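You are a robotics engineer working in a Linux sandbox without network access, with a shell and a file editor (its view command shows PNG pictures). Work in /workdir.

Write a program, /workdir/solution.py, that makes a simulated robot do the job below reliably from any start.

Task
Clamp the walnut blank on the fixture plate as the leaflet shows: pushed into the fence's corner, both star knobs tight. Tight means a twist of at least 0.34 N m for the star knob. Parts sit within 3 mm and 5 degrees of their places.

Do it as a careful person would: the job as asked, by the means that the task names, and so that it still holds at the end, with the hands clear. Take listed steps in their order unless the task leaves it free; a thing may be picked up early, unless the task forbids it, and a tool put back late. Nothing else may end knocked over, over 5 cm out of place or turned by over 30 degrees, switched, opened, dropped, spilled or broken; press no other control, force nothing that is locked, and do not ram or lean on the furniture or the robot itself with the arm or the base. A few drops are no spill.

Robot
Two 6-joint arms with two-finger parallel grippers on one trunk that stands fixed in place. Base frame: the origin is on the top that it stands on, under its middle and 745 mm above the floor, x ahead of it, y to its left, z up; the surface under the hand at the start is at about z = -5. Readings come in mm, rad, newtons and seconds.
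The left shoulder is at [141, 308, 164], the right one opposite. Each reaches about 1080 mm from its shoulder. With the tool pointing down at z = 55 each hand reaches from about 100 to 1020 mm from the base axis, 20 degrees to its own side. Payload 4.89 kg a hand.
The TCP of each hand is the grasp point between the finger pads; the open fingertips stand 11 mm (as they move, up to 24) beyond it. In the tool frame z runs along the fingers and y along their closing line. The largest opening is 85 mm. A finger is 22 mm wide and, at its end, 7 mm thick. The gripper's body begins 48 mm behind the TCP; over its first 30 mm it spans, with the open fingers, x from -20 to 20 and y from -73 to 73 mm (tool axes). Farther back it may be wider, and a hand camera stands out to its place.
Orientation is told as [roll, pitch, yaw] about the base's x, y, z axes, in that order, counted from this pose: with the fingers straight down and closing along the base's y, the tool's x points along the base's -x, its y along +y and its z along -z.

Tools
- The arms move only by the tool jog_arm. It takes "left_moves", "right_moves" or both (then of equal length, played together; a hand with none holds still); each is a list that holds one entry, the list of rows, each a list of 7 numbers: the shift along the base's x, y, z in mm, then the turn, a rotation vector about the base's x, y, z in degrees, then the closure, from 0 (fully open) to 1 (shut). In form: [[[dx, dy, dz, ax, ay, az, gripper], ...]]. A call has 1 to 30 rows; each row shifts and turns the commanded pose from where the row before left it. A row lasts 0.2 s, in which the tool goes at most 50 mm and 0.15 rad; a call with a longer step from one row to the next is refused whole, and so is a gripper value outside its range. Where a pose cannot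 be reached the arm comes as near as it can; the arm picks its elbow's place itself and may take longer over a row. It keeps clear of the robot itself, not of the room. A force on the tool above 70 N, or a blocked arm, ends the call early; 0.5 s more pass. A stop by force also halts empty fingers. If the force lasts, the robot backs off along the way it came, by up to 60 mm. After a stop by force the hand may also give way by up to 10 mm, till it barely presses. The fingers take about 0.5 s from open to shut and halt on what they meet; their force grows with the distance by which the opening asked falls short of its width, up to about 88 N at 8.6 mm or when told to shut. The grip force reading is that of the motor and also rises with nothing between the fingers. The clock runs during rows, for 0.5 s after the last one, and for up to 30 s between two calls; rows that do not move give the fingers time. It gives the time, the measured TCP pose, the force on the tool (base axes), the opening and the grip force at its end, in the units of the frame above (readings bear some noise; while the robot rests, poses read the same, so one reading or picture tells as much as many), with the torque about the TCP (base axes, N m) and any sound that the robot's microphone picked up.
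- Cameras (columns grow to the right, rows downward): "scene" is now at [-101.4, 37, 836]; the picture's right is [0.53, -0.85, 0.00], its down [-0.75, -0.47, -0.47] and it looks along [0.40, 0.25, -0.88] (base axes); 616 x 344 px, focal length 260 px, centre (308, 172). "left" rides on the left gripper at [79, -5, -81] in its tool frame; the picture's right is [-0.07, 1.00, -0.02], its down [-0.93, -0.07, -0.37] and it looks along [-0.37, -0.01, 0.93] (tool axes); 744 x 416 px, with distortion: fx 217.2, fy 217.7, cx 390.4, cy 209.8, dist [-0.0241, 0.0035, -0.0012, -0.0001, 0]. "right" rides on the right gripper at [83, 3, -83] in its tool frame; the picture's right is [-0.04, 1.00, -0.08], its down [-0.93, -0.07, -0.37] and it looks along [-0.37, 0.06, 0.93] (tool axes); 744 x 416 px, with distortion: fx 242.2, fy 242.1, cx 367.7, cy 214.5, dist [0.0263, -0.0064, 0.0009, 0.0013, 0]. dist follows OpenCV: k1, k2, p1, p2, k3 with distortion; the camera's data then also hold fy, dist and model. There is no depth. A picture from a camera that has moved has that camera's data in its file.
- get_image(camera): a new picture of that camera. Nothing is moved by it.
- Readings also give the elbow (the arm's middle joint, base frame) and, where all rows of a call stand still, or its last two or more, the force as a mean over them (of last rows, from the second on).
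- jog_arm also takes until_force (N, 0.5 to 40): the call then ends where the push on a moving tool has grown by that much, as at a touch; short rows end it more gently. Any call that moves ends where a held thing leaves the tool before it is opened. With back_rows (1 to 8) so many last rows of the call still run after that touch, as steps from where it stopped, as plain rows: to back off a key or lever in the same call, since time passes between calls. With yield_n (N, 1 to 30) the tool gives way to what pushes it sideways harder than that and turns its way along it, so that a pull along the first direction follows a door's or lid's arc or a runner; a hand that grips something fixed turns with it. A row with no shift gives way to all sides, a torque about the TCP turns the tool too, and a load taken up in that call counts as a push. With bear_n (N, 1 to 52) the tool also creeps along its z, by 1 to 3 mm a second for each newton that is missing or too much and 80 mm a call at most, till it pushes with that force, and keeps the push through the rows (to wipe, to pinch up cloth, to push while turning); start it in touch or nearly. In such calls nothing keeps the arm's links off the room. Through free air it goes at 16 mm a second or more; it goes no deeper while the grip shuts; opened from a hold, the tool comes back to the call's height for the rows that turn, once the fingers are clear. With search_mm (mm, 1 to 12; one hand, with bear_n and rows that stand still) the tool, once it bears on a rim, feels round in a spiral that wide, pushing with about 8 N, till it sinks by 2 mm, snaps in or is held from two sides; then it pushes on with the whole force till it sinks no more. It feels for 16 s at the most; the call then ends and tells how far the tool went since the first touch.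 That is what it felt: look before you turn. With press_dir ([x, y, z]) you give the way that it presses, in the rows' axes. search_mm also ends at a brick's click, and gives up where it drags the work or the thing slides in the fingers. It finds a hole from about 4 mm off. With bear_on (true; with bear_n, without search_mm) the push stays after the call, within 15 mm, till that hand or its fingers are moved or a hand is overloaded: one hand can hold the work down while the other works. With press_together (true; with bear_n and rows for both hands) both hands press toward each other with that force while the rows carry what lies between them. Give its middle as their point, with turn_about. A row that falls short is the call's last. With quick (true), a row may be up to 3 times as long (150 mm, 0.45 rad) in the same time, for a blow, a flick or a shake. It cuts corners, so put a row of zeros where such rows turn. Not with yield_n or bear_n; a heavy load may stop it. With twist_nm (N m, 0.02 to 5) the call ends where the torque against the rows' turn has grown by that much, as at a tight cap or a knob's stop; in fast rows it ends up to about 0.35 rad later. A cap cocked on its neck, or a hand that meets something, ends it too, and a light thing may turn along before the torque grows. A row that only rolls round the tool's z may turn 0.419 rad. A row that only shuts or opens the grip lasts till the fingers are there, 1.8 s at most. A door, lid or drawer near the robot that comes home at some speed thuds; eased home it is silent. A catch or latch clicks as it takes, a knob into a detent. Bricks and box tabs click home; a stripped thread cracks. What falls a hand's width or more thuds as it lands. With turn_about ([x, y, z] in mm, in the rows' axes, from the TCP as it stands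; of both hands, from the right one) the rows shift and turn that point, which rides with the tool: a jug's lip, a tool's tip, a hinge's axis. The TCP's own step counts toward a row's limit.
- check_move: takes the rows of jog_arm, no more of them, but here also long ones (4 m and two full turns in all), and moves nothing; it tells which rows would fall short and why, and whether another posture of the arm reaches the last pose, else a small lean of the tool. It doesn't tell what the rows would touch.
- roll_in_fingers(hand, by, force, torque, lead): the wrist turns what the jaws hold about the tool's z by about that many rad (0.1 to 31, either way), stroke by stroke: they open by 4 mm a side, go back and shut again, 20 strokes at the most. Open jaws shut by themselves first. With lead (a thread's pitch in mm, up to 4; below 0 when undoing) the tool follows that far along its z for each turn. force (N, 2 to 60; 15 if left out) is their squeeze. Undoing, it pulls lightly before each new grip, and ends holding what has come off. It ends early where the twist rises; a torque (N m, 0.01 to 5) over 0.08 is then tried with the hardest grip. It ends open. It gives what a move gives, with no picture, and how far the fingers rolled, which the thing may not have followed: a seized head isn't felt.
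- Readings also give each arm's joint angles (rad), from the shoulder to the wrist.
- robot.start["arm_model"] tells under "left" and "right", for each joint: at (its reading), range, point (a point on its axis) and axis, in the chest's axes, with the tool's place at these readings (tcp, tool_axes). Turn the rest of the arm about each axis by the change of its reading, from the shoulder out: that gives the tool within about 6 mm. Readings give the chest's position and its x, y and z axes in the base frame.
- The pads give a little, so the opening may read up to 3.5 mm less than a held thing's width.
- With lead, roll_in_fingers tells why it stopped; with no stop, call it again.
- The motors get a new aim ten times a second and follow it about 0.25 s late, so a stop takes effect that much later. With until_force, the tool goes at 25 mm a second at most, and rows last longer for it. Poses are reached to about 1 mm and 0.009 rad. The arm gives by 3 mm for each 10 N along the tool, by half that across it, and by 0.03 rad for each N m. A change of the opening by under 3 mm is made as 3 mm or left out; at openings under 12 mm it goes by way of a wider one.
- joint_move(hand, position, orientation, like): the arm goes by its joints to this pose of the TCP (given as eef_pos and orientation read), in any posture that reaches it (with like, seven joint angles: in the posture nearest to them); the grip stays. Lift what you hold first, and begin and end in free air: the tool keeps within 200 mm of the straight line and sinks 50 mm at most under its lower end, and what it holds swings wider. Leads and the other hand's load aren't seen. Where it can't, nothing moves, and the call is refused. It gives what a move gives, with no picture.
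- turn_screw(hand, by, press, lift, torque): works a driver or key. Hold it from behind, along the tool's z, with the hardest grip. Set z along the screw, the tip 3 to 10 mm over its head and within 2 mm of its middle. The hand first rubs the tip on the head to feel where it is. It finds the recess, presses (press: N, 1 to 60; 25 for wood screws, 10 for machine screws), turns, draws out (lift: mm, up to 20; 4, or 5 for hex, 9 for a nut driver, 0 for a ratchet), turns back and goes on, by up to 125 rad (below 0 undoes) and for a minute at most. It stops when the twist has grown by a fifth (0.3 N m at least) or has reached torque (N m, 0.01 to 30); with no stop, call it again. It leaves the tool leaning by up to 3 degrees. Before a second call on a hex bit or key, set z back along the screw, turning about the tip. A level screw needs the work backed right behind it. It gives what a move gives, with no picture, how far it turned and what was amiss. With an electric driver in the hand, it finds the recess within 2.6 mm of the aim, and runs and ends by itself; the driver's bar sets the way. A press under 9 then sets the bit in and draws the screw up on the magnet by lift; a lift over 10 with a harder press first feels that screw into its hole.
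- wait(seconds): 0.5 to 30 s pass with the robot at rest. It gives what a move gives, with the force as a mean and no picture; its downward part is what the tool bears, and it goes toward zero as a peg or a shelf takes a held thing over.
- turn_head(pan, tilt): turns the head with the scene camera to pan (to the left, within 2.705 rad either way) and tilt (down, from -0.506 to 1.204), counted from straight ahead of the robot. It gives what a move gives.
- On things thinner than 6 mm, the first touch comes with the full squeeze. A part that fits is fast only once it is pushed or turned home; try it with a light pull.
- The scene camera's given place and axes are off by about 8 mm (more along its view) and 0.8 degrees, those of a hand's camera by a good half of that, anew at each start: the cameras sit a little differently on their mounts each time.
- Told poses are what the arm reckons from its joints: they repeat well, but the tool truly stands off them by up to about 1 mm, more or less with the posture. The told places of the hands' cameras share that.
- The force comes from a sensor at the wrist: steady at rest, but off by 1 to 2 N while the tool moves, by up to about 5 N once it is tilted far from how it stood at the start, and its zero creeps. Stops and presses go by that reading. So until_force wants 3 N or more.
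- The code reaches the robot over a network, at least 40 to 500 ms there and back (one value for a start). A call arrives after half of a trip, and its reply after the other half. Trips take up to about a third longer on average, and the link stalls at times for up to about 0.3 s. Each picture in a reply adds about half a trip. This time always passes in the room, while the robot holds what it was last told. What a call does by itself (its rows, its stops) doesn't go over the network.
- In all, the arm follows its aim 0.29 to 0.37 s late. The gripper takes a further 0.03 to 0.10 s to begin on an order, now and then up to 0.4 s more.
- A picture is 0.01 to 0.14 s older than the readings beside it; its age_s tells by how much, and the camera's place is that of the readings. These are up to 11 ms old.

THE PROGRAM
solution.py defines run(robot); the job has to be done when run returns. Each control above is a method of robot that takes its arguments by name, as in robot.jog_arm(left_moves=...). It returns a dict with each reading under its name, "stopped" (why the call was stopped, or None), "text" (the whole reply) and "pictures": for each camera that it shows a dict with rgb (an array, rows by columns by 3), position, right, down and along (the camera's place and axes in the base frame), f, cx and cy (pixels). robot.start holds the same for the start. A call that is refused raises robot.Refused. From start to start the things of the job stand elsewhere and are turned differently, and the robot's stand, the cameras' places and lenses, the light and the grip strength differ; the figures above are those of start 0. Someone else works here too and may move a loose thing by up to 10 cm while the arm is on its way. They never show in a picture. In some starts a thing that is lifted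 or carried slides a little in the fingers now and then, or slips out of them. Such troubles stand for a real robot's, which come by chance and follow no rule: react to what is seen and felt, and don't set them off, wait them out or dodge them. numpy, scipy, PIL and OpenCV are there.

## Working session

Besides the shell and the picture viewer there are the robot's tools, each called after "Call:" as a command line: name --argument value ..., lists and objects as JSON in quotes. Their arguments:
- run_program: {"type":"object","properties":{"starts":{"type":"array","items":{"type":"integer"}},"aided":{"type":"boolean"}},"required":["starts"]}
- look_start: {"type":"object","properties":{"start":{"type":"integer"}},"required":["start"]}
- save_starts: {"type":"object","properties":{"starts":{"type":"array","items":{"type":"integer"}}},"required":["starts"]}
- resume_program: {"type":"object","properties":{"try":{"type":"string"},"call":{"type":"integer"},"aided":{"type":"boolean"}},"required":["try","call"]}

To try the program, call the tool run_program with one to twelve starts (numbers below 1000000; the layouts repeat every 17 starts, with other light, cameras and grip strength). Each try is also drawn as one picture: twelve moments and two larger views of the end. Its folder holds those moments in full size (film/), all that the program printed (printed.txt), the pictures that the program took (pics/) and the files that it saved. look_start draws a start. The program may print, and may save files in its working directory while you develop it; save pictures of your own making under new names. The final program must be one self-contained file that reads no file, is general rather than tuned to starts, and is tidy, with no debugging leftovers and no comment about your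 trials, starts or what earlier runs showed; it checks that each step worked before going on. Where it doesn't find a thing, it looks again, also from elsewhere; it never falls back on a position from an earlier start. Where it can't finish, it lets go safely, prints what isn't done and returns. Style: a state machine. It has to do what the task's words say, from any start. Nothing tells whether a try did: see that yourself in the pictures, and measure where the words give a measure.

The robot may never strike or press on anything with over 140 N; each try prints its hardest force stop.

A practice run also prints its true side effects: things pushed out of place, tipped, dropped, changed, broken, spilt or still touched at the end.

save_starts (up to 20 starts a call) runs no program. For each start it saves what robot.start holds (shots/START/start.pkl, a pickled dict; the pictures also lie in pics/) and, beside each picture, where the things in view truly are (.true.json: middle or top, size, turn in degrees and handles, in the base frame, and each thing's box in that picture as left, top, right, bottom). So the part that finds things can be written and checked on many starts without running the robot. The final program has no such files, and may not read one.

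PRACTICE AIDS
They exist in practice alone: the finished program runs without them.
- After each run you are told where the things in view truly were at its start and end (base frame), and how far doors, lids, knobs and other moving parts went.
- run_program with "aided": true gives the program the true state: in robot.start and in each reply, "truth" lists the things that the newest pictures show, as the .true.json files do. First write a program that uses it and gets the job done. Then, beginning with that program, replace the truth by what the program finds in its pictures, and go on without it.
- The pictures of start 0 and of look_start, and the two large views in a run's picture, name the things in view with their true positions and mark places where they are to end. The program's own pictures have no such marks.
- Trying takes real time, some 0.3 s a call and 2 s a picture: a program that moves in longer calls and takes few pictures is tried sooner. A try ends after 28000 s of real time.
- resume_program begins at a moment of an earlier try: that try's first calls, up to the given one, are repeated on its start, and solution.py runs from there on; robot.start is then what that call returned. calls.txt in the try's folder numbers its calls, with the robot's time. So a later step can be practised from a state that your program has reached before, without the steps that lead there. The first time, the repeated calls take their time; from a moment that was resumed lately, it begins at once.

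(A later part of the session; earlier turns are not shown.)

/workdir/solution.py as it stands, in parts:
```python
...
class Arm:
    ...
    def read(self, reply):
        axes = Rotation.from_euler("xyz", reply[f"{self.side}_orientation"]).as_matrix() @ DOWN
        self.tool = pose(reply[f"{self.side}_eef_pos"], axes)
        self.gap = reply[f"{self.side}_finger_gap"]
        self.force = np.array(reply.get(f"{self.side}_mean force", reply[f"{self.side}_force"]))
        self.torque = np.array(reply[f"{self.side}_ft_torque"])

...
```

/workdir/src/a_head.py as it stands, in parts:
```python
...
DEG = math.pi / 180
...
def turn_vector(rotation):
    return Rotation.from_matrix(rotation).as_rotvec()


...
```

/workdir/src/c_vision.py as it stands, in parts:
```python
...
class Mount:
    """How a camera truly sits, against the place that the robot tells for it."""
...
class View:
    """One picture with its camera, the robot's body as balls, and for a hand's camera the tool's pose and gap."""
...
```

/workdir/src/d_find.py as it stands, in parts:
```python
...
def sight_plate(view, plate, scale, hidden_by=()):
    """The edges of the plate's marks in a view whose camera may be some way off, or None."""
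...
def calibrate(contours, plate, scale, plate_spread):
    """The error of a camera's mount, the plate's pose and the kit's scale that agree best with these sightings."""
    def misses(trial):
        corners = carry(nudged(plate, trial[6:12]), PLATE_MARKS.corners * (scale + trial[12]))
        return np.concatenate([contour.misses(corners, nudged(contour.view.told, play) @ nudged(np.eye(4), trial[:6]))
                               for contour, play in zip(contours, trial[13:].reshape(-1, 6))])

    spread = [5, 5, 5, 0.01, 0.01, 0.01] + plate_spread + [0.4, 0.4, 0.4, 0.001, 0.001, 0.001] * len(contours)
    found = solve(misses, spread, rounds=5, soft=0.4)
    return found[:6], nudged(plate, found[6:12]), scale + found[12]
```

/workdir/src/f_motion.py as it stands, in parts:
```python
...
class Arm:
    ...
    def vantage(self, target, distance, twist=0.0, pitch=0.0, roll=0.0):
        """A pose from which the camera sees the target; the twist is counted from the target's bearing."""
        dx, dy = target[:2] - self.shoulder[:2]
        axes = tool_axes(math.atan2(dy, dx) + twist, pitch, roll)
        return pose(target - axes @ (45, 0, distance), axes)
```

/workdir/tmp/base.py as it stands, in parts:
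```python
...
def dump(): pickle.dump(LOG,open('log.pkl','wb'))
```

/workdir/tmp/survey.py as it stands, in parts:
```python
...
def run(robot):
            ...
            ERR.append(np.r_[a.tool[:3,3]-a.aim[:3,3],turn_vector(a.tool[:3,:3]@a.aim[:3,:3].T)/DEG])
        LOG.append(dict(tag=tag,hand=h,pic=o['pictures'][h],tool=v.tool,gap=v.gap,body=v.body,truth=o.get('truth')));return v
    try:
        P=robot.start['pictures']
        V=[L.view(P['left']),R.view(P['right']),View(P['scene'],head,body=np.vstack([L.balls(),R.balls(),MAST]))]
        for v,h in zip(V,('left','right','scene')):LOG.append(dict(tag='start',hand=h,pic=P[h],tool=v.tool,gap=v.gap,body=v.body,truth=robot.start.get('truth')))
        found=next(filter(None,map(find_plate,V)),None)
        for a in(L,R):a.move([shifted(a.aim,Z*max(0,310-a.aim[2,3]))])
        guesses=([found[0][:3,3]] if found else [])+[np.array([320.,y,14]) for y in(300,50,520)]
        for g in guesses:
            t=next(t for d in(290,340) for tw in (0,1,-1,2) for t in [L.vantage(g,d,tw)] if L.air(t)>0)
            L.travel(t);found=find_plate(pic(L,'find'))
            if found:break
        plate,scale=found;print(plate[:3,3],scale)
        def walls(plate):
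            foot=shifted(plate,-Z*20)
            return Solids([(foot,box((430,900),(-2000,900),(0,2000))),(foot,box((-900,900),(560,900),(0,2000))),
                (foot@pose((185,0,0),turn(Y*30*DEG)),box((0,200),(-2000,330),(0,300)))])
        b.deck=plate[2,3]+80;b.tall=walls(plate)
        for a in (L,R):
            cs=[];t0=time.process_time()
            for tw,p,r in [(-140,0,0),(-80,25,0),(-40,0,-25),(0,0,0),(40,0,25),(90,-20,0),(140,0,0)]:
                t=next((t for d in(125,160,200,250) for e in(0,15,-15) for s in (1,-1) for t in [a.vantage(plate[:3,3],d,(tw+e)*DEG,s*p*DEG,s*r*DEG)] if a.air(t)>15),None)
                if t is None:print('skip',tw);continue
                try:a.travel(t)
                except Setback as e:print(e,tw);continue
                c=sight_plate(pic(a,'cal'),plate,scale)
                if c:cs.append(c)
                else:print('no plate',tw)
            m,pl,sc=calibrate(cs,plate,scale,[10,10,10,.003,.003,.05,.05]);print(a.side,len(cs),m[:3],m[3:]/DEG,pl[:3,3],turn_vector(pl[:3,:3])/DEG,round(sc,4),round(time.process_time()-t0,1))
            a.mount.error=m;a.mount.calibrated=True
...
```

View /workdir/tmp/a.png

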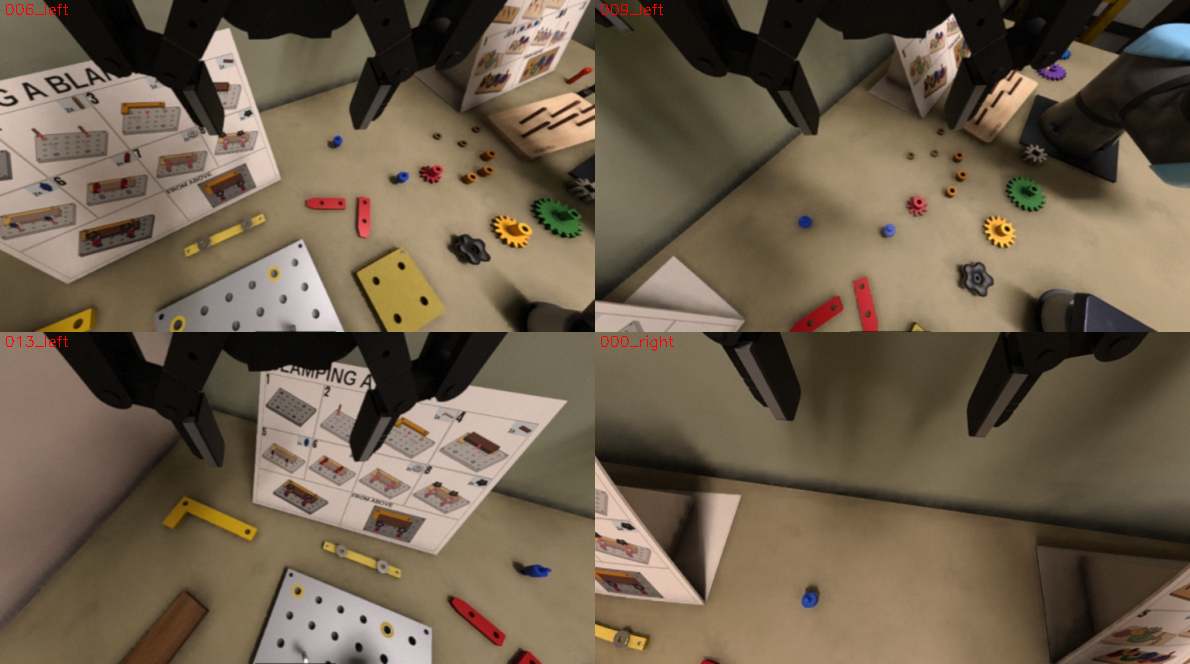

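```bash
cd /workdir && sed -i 's/axes @ (45, 0, distance)/axes @ (65 - 0.2 * distance, 0, distance)/' src/f_motion.py && sed -i 's/for tw in (0,1,-1,2) for t in \[L.vantage(g,d,tw)\]/for tw in (0,1,-1,2) for t in [L.vantage(g,d,tw,.3)]/; s/np.array(\[320.,y,14\])/np.array([290.,y,14])/' tmp/survey.py && sed -i 's/for d in(290,340)/for d in(310,350)/' tmp/survey.py && cat src/*.py tmp/survey.py > solution.py
```

```text
(no output)
```

Call:
run_program --starts '[9,1,2,3,4,5,6,7]' --aided true

```text
start 9: the program ran to its end; ended at 103 s after 65 calls; force stops 0; side effects: none; picture: runs/013_start9/film.png
truly, at the start (base frame, mm): corner fence middle [361.0, 704.0, -1.0], turned -97.0 degrees; heel post middle [463.0, 96.0, 15.0], turned 73.0 degrees; clamp arm middle [352.0, 197.0, -2.0], turned -29.0 degrees; thick washer middle [393.0, 436.0, 4.0], turned 176.0 degrees; heel post middle [321.0, 27.0, 15.0], turned -157.0 degrees; clamp arm middle [294.0, 145.0, -2.0], turned 50.0 degrees; thick washer middle [388.0, 356.0, 4.0], turned 176.0 degrees; star knob middle [-63.0, 332.0, 6.0], turned -51.0 degrees; star knob middle [156.0, 14.0, 6.0], turned -158.0 degrees; fixture leaflet middle [532.0, 450.0, 117.0], turned -89.0 degrees; short spacer middle [368.0, -146.0, -3.0], turned 174.0 degrees; red gear middle [299.0, -47.0, 10.0], turned 146.0 degrees; short spacer middle [323.0, -183.0, -3.0], turned 143.0 degrees; tall spacer middle [252.0, -109.0, 4.0], turned -177.0 degrees
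truly, at the end (base frame, mm): corner fence middle [361.0, 704.0, -1.0], turned -97.0 degrees; walnut blank middle [157.0, 683.0, 2.0], turned -17.0 degrees; locating pin middle [136.0, 316.0, 14.0], turned -68.0 degrees; heel post middle [463.0, 96.0, 15.0], turned 73.0 degrees; clamp arm middle [352.0, 197.0, -2.0], turned -29.0 degrees; thick washer middle [393.0, 436.0, 4.0], turned 176.0 degrees; locating pin middle [90.0, 278.0, 14.0], turned -163.0 degrees; heel post middle [321.0, 27.0, 15.0], turned -157.0 degrees; clamp arm middle [294.0, 145.0, -2.0], turned 50.0 degrees; thick washer middle [388.0, 356.0, 4.0], turned 176.0 degrees; star knob middle [-63.0, 332.0, 6.0], turned -51.0 degrees; star knob middle [156.0, 14.0, 6.0], turned -158.0 degrees; red gear middle [299.0, -47.0, 10.0], turned 146.0 degrees; tall spacer middle [252.0, -109.0, 4.0], turned -177.0 degrees; short spacer middle [368.0, -146.0, -3.0], turned 174.0 degrees; tall spacer middle [247.0, -155.0, 4.0], turned 169.0 degrees
[239.01 405.43  14.  ] 0.9309089132696594
skip -140
skip 140
left 5 [-0.52 -0.44 -0.41] [-0.07 -0.26  0.05] [236.29 406.66  12.32] [ 0.19 -0.   -3.62] 0.9153 1.8
the right arm has no free way 40
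right 6 [ 2.01 -4.11  0.54] [ 0.09 -0.14  0.01] [236.05 406.59  13.22] [ 0.23  0.06 -3.56] 0.9492 2.6
the right arm has no free way (-200, -50)
aim err [-0.23 -0.13 -0.12  0.    0.   -0.01] [0.26 0.38 0.47 0.1  0.15 0.11] [0.65 0.82 0.92 0.24 0.3  0.22]

start 1: the program ran to its end; ended at 89 s after 57 calls; force stops 0; side effects: none; picture: runs/013_start1/film.png
truly, at the start (base frame, mm): corner fence middle [262.0, 744.0, 5.0], turned -69.0 degrees; walnut blank middle [477.0, 751.0, 8.0], turned 76.0 degrees; locating pin middle [515.0, 592.0, 20.0], turned 9.0 degrees; heel post middle [503.0, 245.0, 21.0], turned -106.0 degrees; clamp arm middle [501.0, 351.0, 4.0], turned 170.0 degrees; thick washer middle [543.0, 501.0, 10.0], turned 174.0 degrees; locating pin middle [412.0, 297.0, 20.0], turned -10.0 degrees; heel post middle [152.0, 355.0, 21.0], turned 82.0 degrees; clamp arm middle [456.0, 193.0, 4.0], turned -66.0 degrees; thick washer middle [534.0, 422.0, 10.0], turned 174.0 degrees; star knob middle [372.0, 98.0, 12.0], turned -124.0 degrees; star knob middle [511.0, 84.0, 12.0], turned 60.0 degrees; red gear middle [445.0, 29.0, 15.0], turned 174.0 degrees; tall spacer middle [429.0, -53.0, 9.0], turned -152.0 degrees; yellow gear middle [271.0, 9.0, 16.0], turned -144.0 degrees; tall spacer middle [382.0, -98.0, 9.0], turned 174.0 degrees
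truly, at the end (base frame, mm): corner fence middle [262.0, 744.0, 5.0], turned -69.0 degrees; walnut blank middle [477.0, 751.0, 8.0], turned 76.0 degrees; locating pin middle [515.0, 592.0, 20.0], turned 9.0 degrees; heel post middle [503.0, 245.0, 21.0], turned -106.0 degrees; clamp arm middle [501.0, 351.0, 4.0], turned 170.0 degrees; thick washer middle [543.0, 501.0, 10.0], turned 174.0 degrees; locating pin middle [412.0, 297.0, 20.0], turned -10.0 degrees; heel post middle [152.0, 355.0, 21.0], turned 82.0 degrees; clamp arm middle [456.0, 193.0, 4.0], turned -66.0 degrees; thick washer middle [534.0, 422.0, 10.0], turned 174.0 degrees; star knob middle [372.0, 98.0, 12.0], turned -124.0 degrees; star knob middle [511.0, 84.0, 12.0], turned 60.0 degrees; red gear middle [445.0, 29.0, 15.0], turned 174.0 degrees; tall spacer middle [429.0, -53.0, 9.0], turned -152.0 degrees; short spacer middle [490.0, -56.0, 4.0], turned 150.0 degrees; short spacer middle [449.0, -99.0, 4.0], turned 132.0 degrees
[390.65 483.18  14.  ] 0.9781527449952585
left 7 [-3.48 -3.31 -1.54] [ 0.28 -0.04  0.03] [385.57 478.83  18.89] [ 0.06 -0.2  -6.1 ] 0.9651 2.8
skip -140
skip -80
skip 0
skip 90
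skip 140
right 2 [ 1.11 -5.35 -1.38] [-0.35 -0.39 -0.11] [385.19 479.41  17.6 ] [ 0.02 -0.18 -5.99] 0.9658 0.7
skip (-200, -50)
aim err [-0.26 -0.02 -0.32  0.    0.05 -0.04] [0.35 0.3  0.76 0.13 0.14 0.17] [0.94 0.5  1.7  0.32 0.26 0.31]

start 2: the program ran to its end; ended at 121 s after 71 calls; force stops 0; side effects: none; picture: runs/013_start2/film.png
truly, at the start (base frame, mm): corner fence middle [456.0, 724.0, -4.0], turned -82.0 degrees; walnut blank middle [205.0, 600.0, -2.0], turned 76.0 degrees; heel post middle [435.0, 402.0, 11.0], turned -52.0 degrees; clamp arm middle [418.0, 269.0, -5.0], turned 106.0 degrees; thick washer middle [493.0, 467.0, 0.0], turned 174.0 degrees; heel post middle [347.0, 243.0, 11.0], turned 79.0 degrees; clamp arm middle [359.0, 161.0, -5.0], turned -105.0 degrees; thick washer middle [485.0, 387.0, 0.0], turned 174.0 degrees; star knob middle [494.0, 151.0, 2.0], turned -124.0 degrees; fixture leaflet middle [638.0, 397.0, 116.0], turned -96.0 degrees; red gear middle [371.0, 33.0, 7.0], turned 178.0 degrees; short spacer middle [407.0, -97.0, -6.0], turned 160.0 degrees; tall spacer middle [332.0, -69.0, 0.0], turned -162.0 degrees; yellow gear middle [241.0, -31.0, 5.0], turned -151.0 degrees; tall spacer middle [305.0, -114.0, 0.0], turned 176.0 degrees; short spacer middle [433.0, -172.0, -6.0], turned 115.0 degrees
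truly, at the end (base frame, mm): corner fence middle [456.0, 724.0, -4.0], turned -82.0 degrees; walnut blank middle [205.0, 600.0, -2.0], turned 76.0 degrees; locating pin middle [172.0, 201.0, 10.0], turned -65.0 degrees; heel post middle [435.0, 402.0, 11.0], turned -52.0 degrees; clamp arm middle [418.0, 269.0, -5.0], turned 106.0 degrees; thick washer middle [493.0, 467.0, 0.0], turned 174.0 degrees; locating pin middle [180.0, 83.0, 10.0], turned -114.0 degrees; heel post middle [347.0, 243.0, 11.0], turned 79.0 degrees; clamp arm middle [359.0, 161.0, -5.0], turned -105.0 degrees; thick washer middle [485.0, 387.0, 0.0], turned 174.0 degrees; star knob middle [168.0, 337.0, 2.0], turned -148.0 degrees; star knob middle [494.0, 151.0, 2.0], turned -124.0 degrees; red gear middle [371.0, 33.0, 7.0], turned 178.0 degrees; tall spacer middle [332.0, -69.0, 0.0], turned -162.0 degrees; short spacer middle [407.0, -97.0, -6.0], turned 160.0 degrees; tall spacer middle [305.0, -114.0, 0.0], turned 176.0 degrees
[332.26 442.89  14.  ] 0.9006827055600014
left 7 [-6.16  0.85  0.29] [-0.31  0.4  -0.13] [334.22 442.89   8.69] [ 0.03  0.13 -5.94] 0.903 2.4
the right arm was held up -80
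skip 0
right 5 [ 1.12 -3.62 -6.15] [0.15 0.07 0.24] [333.92 442.78   8.39] [ 0.04  0.11 -5.77] 0.9186 1.6
aim err [ 0.06 -0.02 -0.22 -0.02  0.02  0.06] [0.47 0.39 0.55 0.13 0.17 0.13] [1.13 0.86 1.55 0.24 0.39 0.3 ]

start 3: the program ran to its end; ended at 90 s after 55 calls; force stops 0; side effects: none; picture: runs/013_start3/film.png
truly, at the start (base frame, mm): corner fence middle [376.0, 775.0, 4.0], turned -61.0 degrees; walnut blank middle [180.0, 829.0, 7.0], turned 66.0 degrees; locating pin middle [195.0, 518.0, 18.0], turned 87.0 degrees; heel post middle [358.0, 214.0, 19.0], turned 148.0 degrees; clamp arm middle [437.0, 354.0, 3.0], turned -121.0 degrees; thick washer middle [510.0, 546.0, 8.0], turned 177.0 degrees; heel post middle [370.0, 311.0, 19.0], turned 83.0 degrees; clamp arm middle [401.0, 216.0, 3.0], turned 17.0 degrees; thick washer middle [505.0, 466.0, 8.0], turned 177.0 degrees; star knob middle [206.0, 192.0, 10.0], turned -13.0 degrees; star knob middle [460.0, 163.0, 10.0], turned -5.0 degrees; red gear middle [426.0, 81.0, 15.0], turned 134.0 degrees; tall spacer middle [388.0, 23.0, 8.0], turned -168.0 degrees; short spacer middle [479.0, -3.0, 2.0], turned 129.0 degrees; tall spacer middle [415.0, -17.0, 8.0], turned -161.0 degrees; short spacer middle [450.0, -66.0, 2.0], turned 152.0 degrees
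truly, at the end (base frame, mm): walnut blank middle [180.0, 829.0, 7.0], turned 66.0 degrees; locating pin middle [195.0, 518.0, 18.0], turned 87.0 degrees; heel post middle [358.0, 214.0, 19.0], turned 148.0 degrees; clamp arm middle [437.0, 354.0, 3.0], turned -121.0 degrees; thick washer middle [510.0, 546.0, 8.0], turned 177.0 degrees; locating pin middle [156.0, 363.0, 18.0], turned -59.0 degrees; heel post middle [370.0, 311.0, 19.0], turned 83.0 degrees; clamp arm middle [401.0, 216.0, 3.0], turned 17.0 degrees; thick washer middle [505.0, 466.0, 8.0], turned 177.0 degrees; star knob middle [206.0, 192.0, 10.0], turned -13.0 degrees; star knob middle [460.0, 163.0, 10.0], turned -5.0 degrees; red gear middle [426.0, 81.0, 15.0], turned 134.0 degrees; tall spacer middle [388.0, 23.0, 8.0], turned -168.0 degrees; short spacer middle [479.0, -3.0, 2.0], turned 129.0 degrees; tall spacer middle [415.0, -17.0, 8.0], turned -161.0 degrees; short spacer middle [450.0, -66.0, 2.0], turned 152.0 degrees
[348.54 515.62  14.  ] 0.9409268873948905
left 7 [1.72 4.78 1.17] [ 0.13 -0.32 -0.23] [352.79 515.66  16.77] [ 0.1  -0.01 -3.39] 0.9315 2.4
skip -140
skip -80
skip 0
the left arm was held up 40
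skip 90
skip 140
right 1 [-0.49 -0.15  0.09] [0.01 0.21 0.12] [352.61 517.22  18.17] [ 0.07 -0.02 -3.62] 0.9342 0.5
skip (-200, -50)
aim err [-0.12  0.32 -0.46 -0.02 -0.01 -0.02] [0.37 0.32 0.74 0.13 0.14 0.14] [0.71 0.97 1.98 0.27 0.29 0.26]

start 4: the program ran to its end; ended at 117 s after 74 calls; force stops 0; side effects: none; picture: runs/013_start4/film.png
truly, at the start (base frame, mm): corner fence middle [445.0, 438.0, -3.0], turned -88.0 degrees; walnut blank middle [359.0, 605.0, 0.0], turned -91.0 degrees; heel post middle [490.0, 70.0, 12.0], turned 136.0 degrees; clamp arm middle [423.0, 10.0, -4.0], turned -167.0 degrees; thick washer middle [471.0, 269.0, 2.0], turned 176.0 degrees; heel post middle [203.0, 95.0, 12.0], turned 125.0 degrees; clamp arm middle [472.0, -54.0, -4.0], turned -28.0 degrees; thick washer middle [466.0, 189.0, 2.0], turned 176.0 degrees; star knob middle [137.0, 184.0, 3.0], turned 141.0 degrees; star knob middle [330.0, 60.0, 3.0], turned 1.0 degrees; fixture leaflet middle [639.0, 263.0, 130.0], turned -95.0 degrees; red gear middle [312.0, -170.0, 8.0], turned -141.0 degrees; short spacer middle [398.0, -250.0, -4.0], turned 119.0 degrees
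truly, at the end (base frame, mm): corner fence middle [445.0, 438.0, -3.0], turned -88.0 degrees; walnut blank middle [359.0, 605.0, 0.0], turned -91.0 degrees; heel post middle [490.0, 70.0, 12.0], turned 136.0 degrees; clamp arm middle [423.0, 10.0, -4.0], turned -167.0 degrees; heel post middle [203.0, 95.0, 12.0], turned 125.0 degrees; clamp arm middle [472.0, -54.0, -4.0], turned -28.0 degrees; star knob middle [137.0, 184.0, 3.0], turned 141.0 degrees; star knob middle [330.0, 60.0, 3.0], turned 1.0 degrees; short spacer middle [398.0, -250.0, -4.0], turned 119.0 degrees; red gear middle [312.0, -170.0, 8.0], turned -141.0 degrees; tall spacer middle [336.0, -284.0, 2.0], turned 176.0 degrees; short spacer middle [391.0, -336.0, -4.0], turned 171.0 degrees; tall spacer middle [332.0, -335.0, 2.0], turned 176.0 degrees; tall spacer middle [352.0, -376.0, 2.0], turned -161.0 degrees; short spacer middle [409.0, -380.0, -4.0], turned -129.0 degrees; yellow gear middle [198.0, -267.0, 7.0], turned -170.0 degrees
[314.81 239.64  14.  ] 0.9220561076949674
left 7 [0.36 2.72 1.19] [ 0.66 -0.02 -0.55] [312.94 240.25   9.99] [-0.02  0.08 -4.11] 0.9307 2.6
right 7 [-0.16  5.3   4.72] [-0.12  0.04  0.57] [313.54 240.24  10.45] [-0.06  0.03 -4.06] 0.9361 2.6
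the right arm has no free way (-200, -50)
aim err [ 0.43 -0.17 -0.15  0.03  0.05 -0.07] [0.23 0.27 0.42 0.12 0.14 0.17] [0.84 0.7  1.16 0.32 0.27 0.38]

start 5: the program ran to its end; ended at 87 s after 55 calls; force stops 0; side effects: none; picture: runs/013_start5/film.png
truly, at the start (base frame, mm): corner fence middle [210.0, 815.0, -4.0], turned -128.0 degrees; walnut blank middle [447.0, 789.0, -1.0], turned -61.0 degrees; locating pin middle [491.0, 471.0, 10.0], turned -4.0 degrees; heel post middle [587.0, 154.0, 11.0], turned -144.0 degrees; clamp arm middle [233.0, 431.0, -5.0], turned -160.0 degrees; thick washer middle [538.0, 509.0, 1.0], turned 173.0 degrees; locating pin middle [538.0, 161.0, 10.0], turned 131.0 degrees; heel post middle [214.0, 511.0, 11.0], turned 159.0 degrees; clamp arm middle [477.0, 231.0, -5.0], turned -121.0 degrees; thick washer middle [528.0, 429.0, 1.0], turned 173.0 degrees; star knob middle [482.0, 333.0, 2.0], turned 7.0 degrees; star knob middle [270.0, 114.0, 2.0], turned -138.0 degrees; tall spacer middle [402.0, 8.0, 0.0], turned 165.0 degrees; red gear middle [377.0, 81.0, 5.0], turned 155.0 degrees; short spacer middle [441.0, -21.0, -6.0], turned 165.0 degrees; yellow gear middle [328.0, -21.0, 5.0], turned 174.0 degrees
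truly, at the end (base frame, mm): corner fence middle [210.0, 815.0, -4.0], turned -128.0 degrees; locating pin middle [491.0, 471.0, 10.0], turned -4.0 degrees; heel post middle [587.0, 154.0, 11.0], turned -144.0 degrees; clamp arm middle [233.0, 431.0, -5.0], turned -160.0 degrees; thick washer middle [538.0, 509.0, 1.0], turned 173.0 degrees; locating pin middle [538.0, 161.0, 10.0], turned 131.0 degrees; heel post middle [214.0, 511.0, 11.0], turned 159.0 degrees; clamp arm middle [477.0, 231.0, -5.0], turned -121.0 degrees; thick washer middle [528.0, 429.0, 1.0], turned 173.0 degrees; star knob middle [482.0, 333.0, 2.0], turned 7.0 degrees; star knob middle [270.0, 114.0, 2.0], turned -138.0 degrees; red gear middle [377.0, 81.0, 5.0], turned 155.0 degrees; tall spacer middle [402.0, 8.0, 0.0], turned 165.0 degrees; short spacer middle [441.0, -21.0, -6.0], turned 165.0 degrees; yellow gear middle [328.0, -21.0, 5.0], turned 174.0 degrees; short spacer middle [456.0, -104.0, -6.0], turned -169.0 degrees
[378.88 488.16  14.  ] 0.9438560105744453
left 7 [-1.28 -0.01  0.02] [-0.16  0.11  0.16] [379.58 488.26   9.2 ] [ 0.07 -0.02 -6.98] 0.9511 2.5
skip -140
skip -80
skip 0
the right arm was held up 40
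skip 90
skip 140
right 1 [-0.22 -0.72  0.44] [-0.17 -0.09 -0.12] [381.41 488.81  12.13] [ 0.07 -0.   -6.55] 0.9661 0.4
skip (-200, -50)
aim err [ 0.21  0.02  0.05 -0.06  0.02  0.02] [0.35 0.3  0.56 0.09 0.16 0.14] [1.12 0.61 0.98 0.24 0.3  0.29]

start 6: the program ran to its end; ended at 120 s after 72 calls; force stops 0; side effects: none; picture: runs/013_start6/film.png
truly, at the start (base frame, mm): corner fence middle [528.0, 612.0, 4.0], turned -108.0 degrees; walnut blank middle [360.0, 597.0, 7.0], turned -32.0 degrees; locating pin middle [209.0, 378.0, 18.0], turned -149.0 degrees; heel post middle [448.0, 233.0, 19.0], turned -68.0 degrees; clamp arm middle [69.0, 236.0, 3.0], turned -97.0 degrees; thick washer middle [515.0, 391.0, 9.0], turned 153.0 degrees; locating pin middle [325.0, 78.0, 18.0], turned -65.0 degrees; heel post middle [171.0, 420.0, 19.0], turned 116.0 degrees; clamp arm middle [408.0, 139.0, 3.0], turned 16.0 degrees; thick washer middle [497.0, 302.0, 9.0], turned 167.0 degrees; star knob middle [181.0, 281.0, 10.0], turned -17.0 degrees; star knob middle [517.0, 126.0, 10.0], turned 164.0 degrees; gear toy leaflet middle [476.0, -494.0, 132.0], turned -103.0 degrees; short spacer middle [363.0, -222.0, 2.0], turned 162.0 degrees; short spacer middle [404.0, -141.0, 2.0], turned 179.0 degrees; short spacer middle [321.0, -258.0, 2.0], turned 167.0 degrees
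truly, at the end (base frame, mm): corner fence middle [528.0, 612.0, 4.0], turned -108.0 degrees; walnut blank middle [360.0, 597.0, 7.0], turned -32.0 degrees; locating pin middle [209.0, 378.0, 18.0], turned -149.0 degrees; heel post middle [448.0, 233.0, 19.0], turned -68.0 degrees; clamp arm middle [69.0, 236.0, 3.0], turned -97.0 degrees; thick washer middle [515.0, 391.0, 9.0], turned 153.0 degrees; locating pin middle [325.0, 78.0, 18.0], turned -65.0 degrees; heel post middle [171.0, 420.0, 19.0], turned 116.0 degrees; clamp arm middle [408.0, 139.0, 3.0], turned 16.0 degrees; thick washer middle [497.0, 302.0, 9.0], turned 167.0 degrees; star knob middle [181.0, 281.0, 10.0], turned -17.0 degrees; star knob middle [517.0, 126.0, 10.0], turned 164.0 degrees; red gear middle [332.0, -44.0, 16.0], turned -159.0 degrees; short spacer middle [404.0, -141.0, 2.0], turned 179.0 degrees; tall spacer middle [296.0, -146.0, 8.0], turned 167.0 degrees; tall spacer middle [276.0, -188.0, 8.0], turned 155.0 degrees
[352.41 381.36  14.  ] 0.9379440367043814
left 7 [-3.55  2.97  0.61] [-0.04 -0.18 -0.59] [355.15 375.38  17.05] [ -0.01  -0.03 -12.96] 0.9265 2.5
right 7 [-2.24 -0.88 -0.74] [0.35 0.01 0.32] [355.2  374.98  17.17] [ -0.03  -0.   -13.04] 0.9135 2.5
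the right arm has no free way (-200, -50)
aim err [ 0.04 -0.03  0.66  0.03 -0.02 -0.02] [0.36 0.24 0.35 0.09 0.16 0.15] [0.79 0.61 1.5  0.22 0.4  0.3 ]

start 7: the program ran to its end; ended at 126 s after 74 calls; force stops 0; side effects: none; picture: runs/013_start7/film.png
truly, at the start (base frame, mm): corner fence middle [337.0, 352.0, -3.0], turned -68.0 degrees; walnut blank middle [137.0, 262.0, 0.0], turned -116.0 degrees; locating pin middle [297.0, 258.0, 11.0], turned -172.0 degrees; heel post middle [274.0, -84.0, 12.0], turned 74.0 degrees; clamp arm middle [413.0, -104.0, -4.0], turned 85.0 degrees; thick washer middle [456.0, 130.0, 2.0], turned -170.0 degrees; locating pin middle [331.0, -268.0, 11.0], turned -144.0 degrees; clamp arm middle [583.0, -143.0, -4.0], turned 81.0 degrees; thick washer middle [470.0, 52.0, 2.0], turned -170.0 degrees; star knob middle [243.0, -375.0, 3.0], turned 94.0 degrees; star knob middle [497.0, -160.0, 3.0], turned -34.0 degrees; fixture leaflet middle [608.0, 141.0, 130.0], turned -82.0 degrees; red gear middle [501.0, -351.0, 8.0], turned 140.0 degrees; short spacer middle [513.0, -433.0, -5.0], turned -116.0 degrees; short spacer middle [558.0, -454.0, -5.0], turned -147.0 degrees; tall spacer middle [444.0, -449.0, 1.0], turned -146.0 degrees
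truly, at the end (base frame, mm): corner fence middle [337.0, 352.0, -3.0], turned -68.0 degrees; walnut blank middle [137.0, 262.0, 0.0], turned -116.0 degrees; heel post middle [274.0, -84.0, 12.0], turned 74.0 degrees; clamp arm middle [413.0, -104.0, -4.0], turned 85.0 degrees; thick washer middle [456.0, 130.0, 2.0], turned -170.0 degrees; locating pin middle [331.0, -268.0, 11.0], turned -144.0 degrees; heel post middle [133.0, -251.0, 12.0], turned -14.0 degrees; clamp arm middle [583.0, -143.0, -4.0], turned 81.0 degrees; thick washer middle [470.0, 52.0, 2.0], turned -170.0 degrees; star knob middle [243.0, -375.0, 3.0], turned 94.0 degrees; star knob middle [497.0, -160.0, 3.0], turned -34.0 degrees; red gear middle [501.0, -351.0, 8.0], turned 140.0 degrees; short spacer middle [513.0, -433.0, -5.0], turned -116.0 degrees; short spacer middle [558.0, -454.0, -5.0], turned -147.0 degrees; tall spacer middle [444.0, -449.0, 1.0], turned -146.0 degrees; tall spacer middle [472.0, -490.0, 1.0], turned -170.0 degrees
[317.17  57.06  14.  ] 0.9059311730066358
left 7 [-0.69 -4.67 -1.1 ] [ 0.36  0.09 -0.26] [311.4   62.42  10.26] [-0.04 -0.08 10.27] 0.8955 2.5
the left arm was held up (-200, 0)
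right 7 [ 1.88 -0.83 -3.1 ] [-0.03  0.13  0.02] [310.47  62.88  10.77] [-0.03 -0.01 10.31] 0.9371 2.5
aim err [-0.27  0.26  0.39 -0.03 -0.03 -0.05] [0.34 0.55 0.7  0.13 0.11 0.16] [0.84 1.08 1.44 0.28 0.26 0.32]
```

```bash
cd /workdir; grep -v -E "(jog_arm|wait|get_image)$" runs/013_start{2,3,5,7}/calls.txt | cut -c1-300; cat >> dev.py <<'E'
def load_survey(path):
    d=pickle.load(open(path,'rb'));M={h:Mount() for h in('left','right','scene')};V=[];T={}
    for l in d['log']:
        v=View(l['pic'],M[l['hand']],l['tool'],l['gap'],l['body']);v.tag=l['tag'];v.hand=l['hand'];V.append(v)
        for t in (l['truth'] or []) if not isinstance(l['truth'],dict) else l['truth']['things']: T[(t['name'],*t['centre'][:2])]=t
    d.update(V=V,M=M,T=list(T.values()));del d['log'];return d
E
cat > tmp/cal1.py <<'E'
from dev import *
for f in sorted(glob.glob('runs/*/survey.pkl')):
    try:d=load_survey(f)
    except EOFError: continue
    for h in('left','right'):
        V=[v for v in d['V'] if v.hand==h]
        cs=[c for c in (sight_plate(v,d['plate'],d['scale']) for v in V) if c]
        m,pl,sc=calibrate(cs,d['plate'],d['scale'],[10,10,10,.003,.003,.05,.05])
        print(f[5:16],h[0],len(V),len(cs),m[:3],m[3:]/DEG,pl[:3,3],turn_vector(pl[:3,:3])/DEG,round(sc,4),[t['size'][0] for t in d['T'] if 'fence' in t['name']])
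E
./py tmp/cal1.py
```

```text
012_start0/ l 14 12 [-3.79  2.51 -0.22] [-0.36 -0.41 -0.27] [366.1  407.3   13.01] [ -0.04  -0.02 -12.3 ] 0.9241 [176.0]
012_start0/ r 10 10 [ 2.29  1.16 -0.05] [ 0.66  0.25 -0.05] [366.37 407.49  13.08] [ -0.04  -0.01 -12.31] 0.9238 [176.0]
013_start1/ l 14 12 [-3.23 -2.9  -3.64] [ 0.3  -0.09  0.09] [385.54 478.81  18.89] [ 0.05 -0.18 -6.17] 0.975 [185.0]
013_start1/ r 5 5 [ 1.16 -4.62 -4.57] [-0.35 -0.42  0.09] [384.97 478.78  18.71] [ 0.05 -0.09 -6.16] 0.9747 [185.0]
013_start2/ l 14 14 [-6.2   1.86 -5.44] [-0.31  0.43 -0.2 ] [334.2  442.94   8.4 ] [ 0.04  0.11 -5.87] 0.9287 [176.0]
013_start2/ r 9 9 [ 1.19 -3.16 -8.25] [0.13 0.03 0.31] [333.9  442.77   8.49] [ 0.04  0.12 -5.85] 0.9268 [176.0]
013_start3/ l 14 11 [ 1.85  5.25 -0.09] [ 0.14 -0.39 -0.12] [352.83 515.65  16.82] [ 0.07  0.02 -3.52] 0.9374 [179.0]
013_start3/ r 4 4 [-1.97 -0.02 -0.88] [ 0.05  0.26 -0.03] [352.7  515.77  17.67] [ 0.05 -0.05 -3.47] 0.9375 [179.0]
013_start4/ l 14 11 [0.38 2.73 1.28] [ 0.65 -0.04 -0.45] [312.93 240.2   10.12] [-0.02  0.11 -4.21] 0.93 [177.0]
013_start4/ r 10 10 [-0.03  4.9   5.65] [-0.14 -0.01  0.62] [313.52 240.23  10.39] [-0.06  0.04 -4.12] 0.9318 [177.0]
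013_start5/ l 14 12 [-1.09  0.6  -1.7 ] [-0.16  0.07  0.22] [379.58 488.26   9.14] [ 0.06 -0.02 -7.05] 0.9593 [182.0]
013_start5/ r 4 4 [ 0.12 -4.96  1.93] [-0.34 -0.28  0.29] [378.66 487.47  11.93] [ 0.02  0.04 -7.04] 0.9551 [182.0]
013_start6/ l 14 12 [-3.77  3.67 -1.8 ] [-0.03 -0.16 -0.52] [355.15 375.24  17.16] [ -0.01   0.   -13.01] 0.9373 [178.0]
013_start6/ r 10 8 [-2.47  0.14 -4.56] [0.35 0.02 0.3 ] [355.21 374.98  17.12] [ -0.03  -0.01 -13.02] 0.9308 [178.0]
013_start7/ l 13 11 [ -1.02  -3.11 -11.83] [ 0.36  0.1  -0.26] [311.1   62.76   9.93] [-0.03 -0.07 10.27] 0.9438 [179.0]
013_start7/ r 11 10 [ 1.86 -0.61 -4.24] [-0.04  0.15  0.04] [310.46  62.86  10.74] [-0.03 -0.01 10.3 ] 0.9419 [179.0]
013_start9/ l 12 7 [-0.53  2.1  -9.32] [-0.07 -0.27 -0.02] [236.15 406.76  12.  ] [ 0.17  0.01 -3.56] 0.9566 [182.0]
013_start9/ r 9 8 [ 2.   -3.93 -0.73] [ 0.1  -0.19  0.12] [235.99 406.63  13.06] [ 0.22  0.07 -3.67] 0.9559 [182.0]
```

```bash
cd /workdir && df -h . | tail -1; du -sh runs; cat > tmp/hook.py <<'E'


import pickle as _pk, time as _tm
np.set_printoptions(precision=2,suppress=True,linewidth=160)
class _Tap:
    def __init__(s,robot): s._r=robot;s.start=robot.start;s.log=[('start',{},s._lean(robot.start))]
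    def _lean(s,o):
        o=dict(o);o['pictures']={k:{a:b for a,b in p.items() if a!='rgb'} for k,p in o.get('pictures',{}).items()};return o
    def __getattr__(s,name):
        f=getattr(s._r,name)
        if name=='Refused':return f
        def call(**k):
            o=f(**k);s.log.append((name,k,s._lean(o)));return o
        return call
_run=run
def run(robot):
    tap=_Tap(robot);t0=_tm.process_time()
    import builtins
    out=open('trace.txt','w')
    globals()['trace']=lambda *a:builtins.print('[%d]'%(len(tap.log)-1),*a,file=out,flush=True)
    try:_run(tap)
    finally:
        trace('cpu',round(_tm.process_time()-t0));_pk.dump(tap.log,open('tap.pkl','wb'))
E
python3 - <<'E'
s=open('/workdir/tmp/survey.py').read()
s=s.replace("for tw,p,r in [(-140,0,0),(-80,25,0),(-40,0,-25),(0,0,0),(40,0,25),(90,-20,0),(140,0,0)]:","for tw,p,r,d0 in [(-140,0,0,110),(-80,25,0,200),(-40,0,-25,125),(0,0,0,260),(40,0,25,125),(90,-20,0,200),(140,0,0,110)]:")
s=s.replace("for d in(125,160,200,250) for e","for d in(d0,d0+40,d0+90) for e").replace("print(","trace(")
open('/workdir/tmp/survey.py','w').write(s)
E
sed -i 's/spread = \[5, 5, 5, 0.01, 0.01, 0.01\] + plate/spread = [4, 4, 8, 0.01, 0.01, 0.01] + plate/' src/d_find.py
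cat src/*.py tmp/survey.py tmp/hook.py > solution.py; ./py -c "
from dev import *
d=load_survey('runs/013_start7/survey.pkl')
for v,f in((d['V'][0],'000_left'),(d['V'][3],sorted(glob.glob('runs/013_start7/pics/*left.png'))[1][-12:-4])): print(f,np.abs(v.raw.astype(int)-cv2.imread('runs/013_start7/pics/'+f+'.png')[:,:,::-1]).max())"; head -8 runs/013_start7/calls.txt
```

```text
/dev/vda        252G  2.0G   80G   3% /
494M	runs
000_left 0
006_left 0
1 1.1 s jog_arm
2 2.2 s jog_arm
3 5.4 s jog_arm
4 6.7 s wait
5 6.9 s get_image
6 11.9 s jog_arm
7 13.2 s wait
8 13.4 s get_image
```

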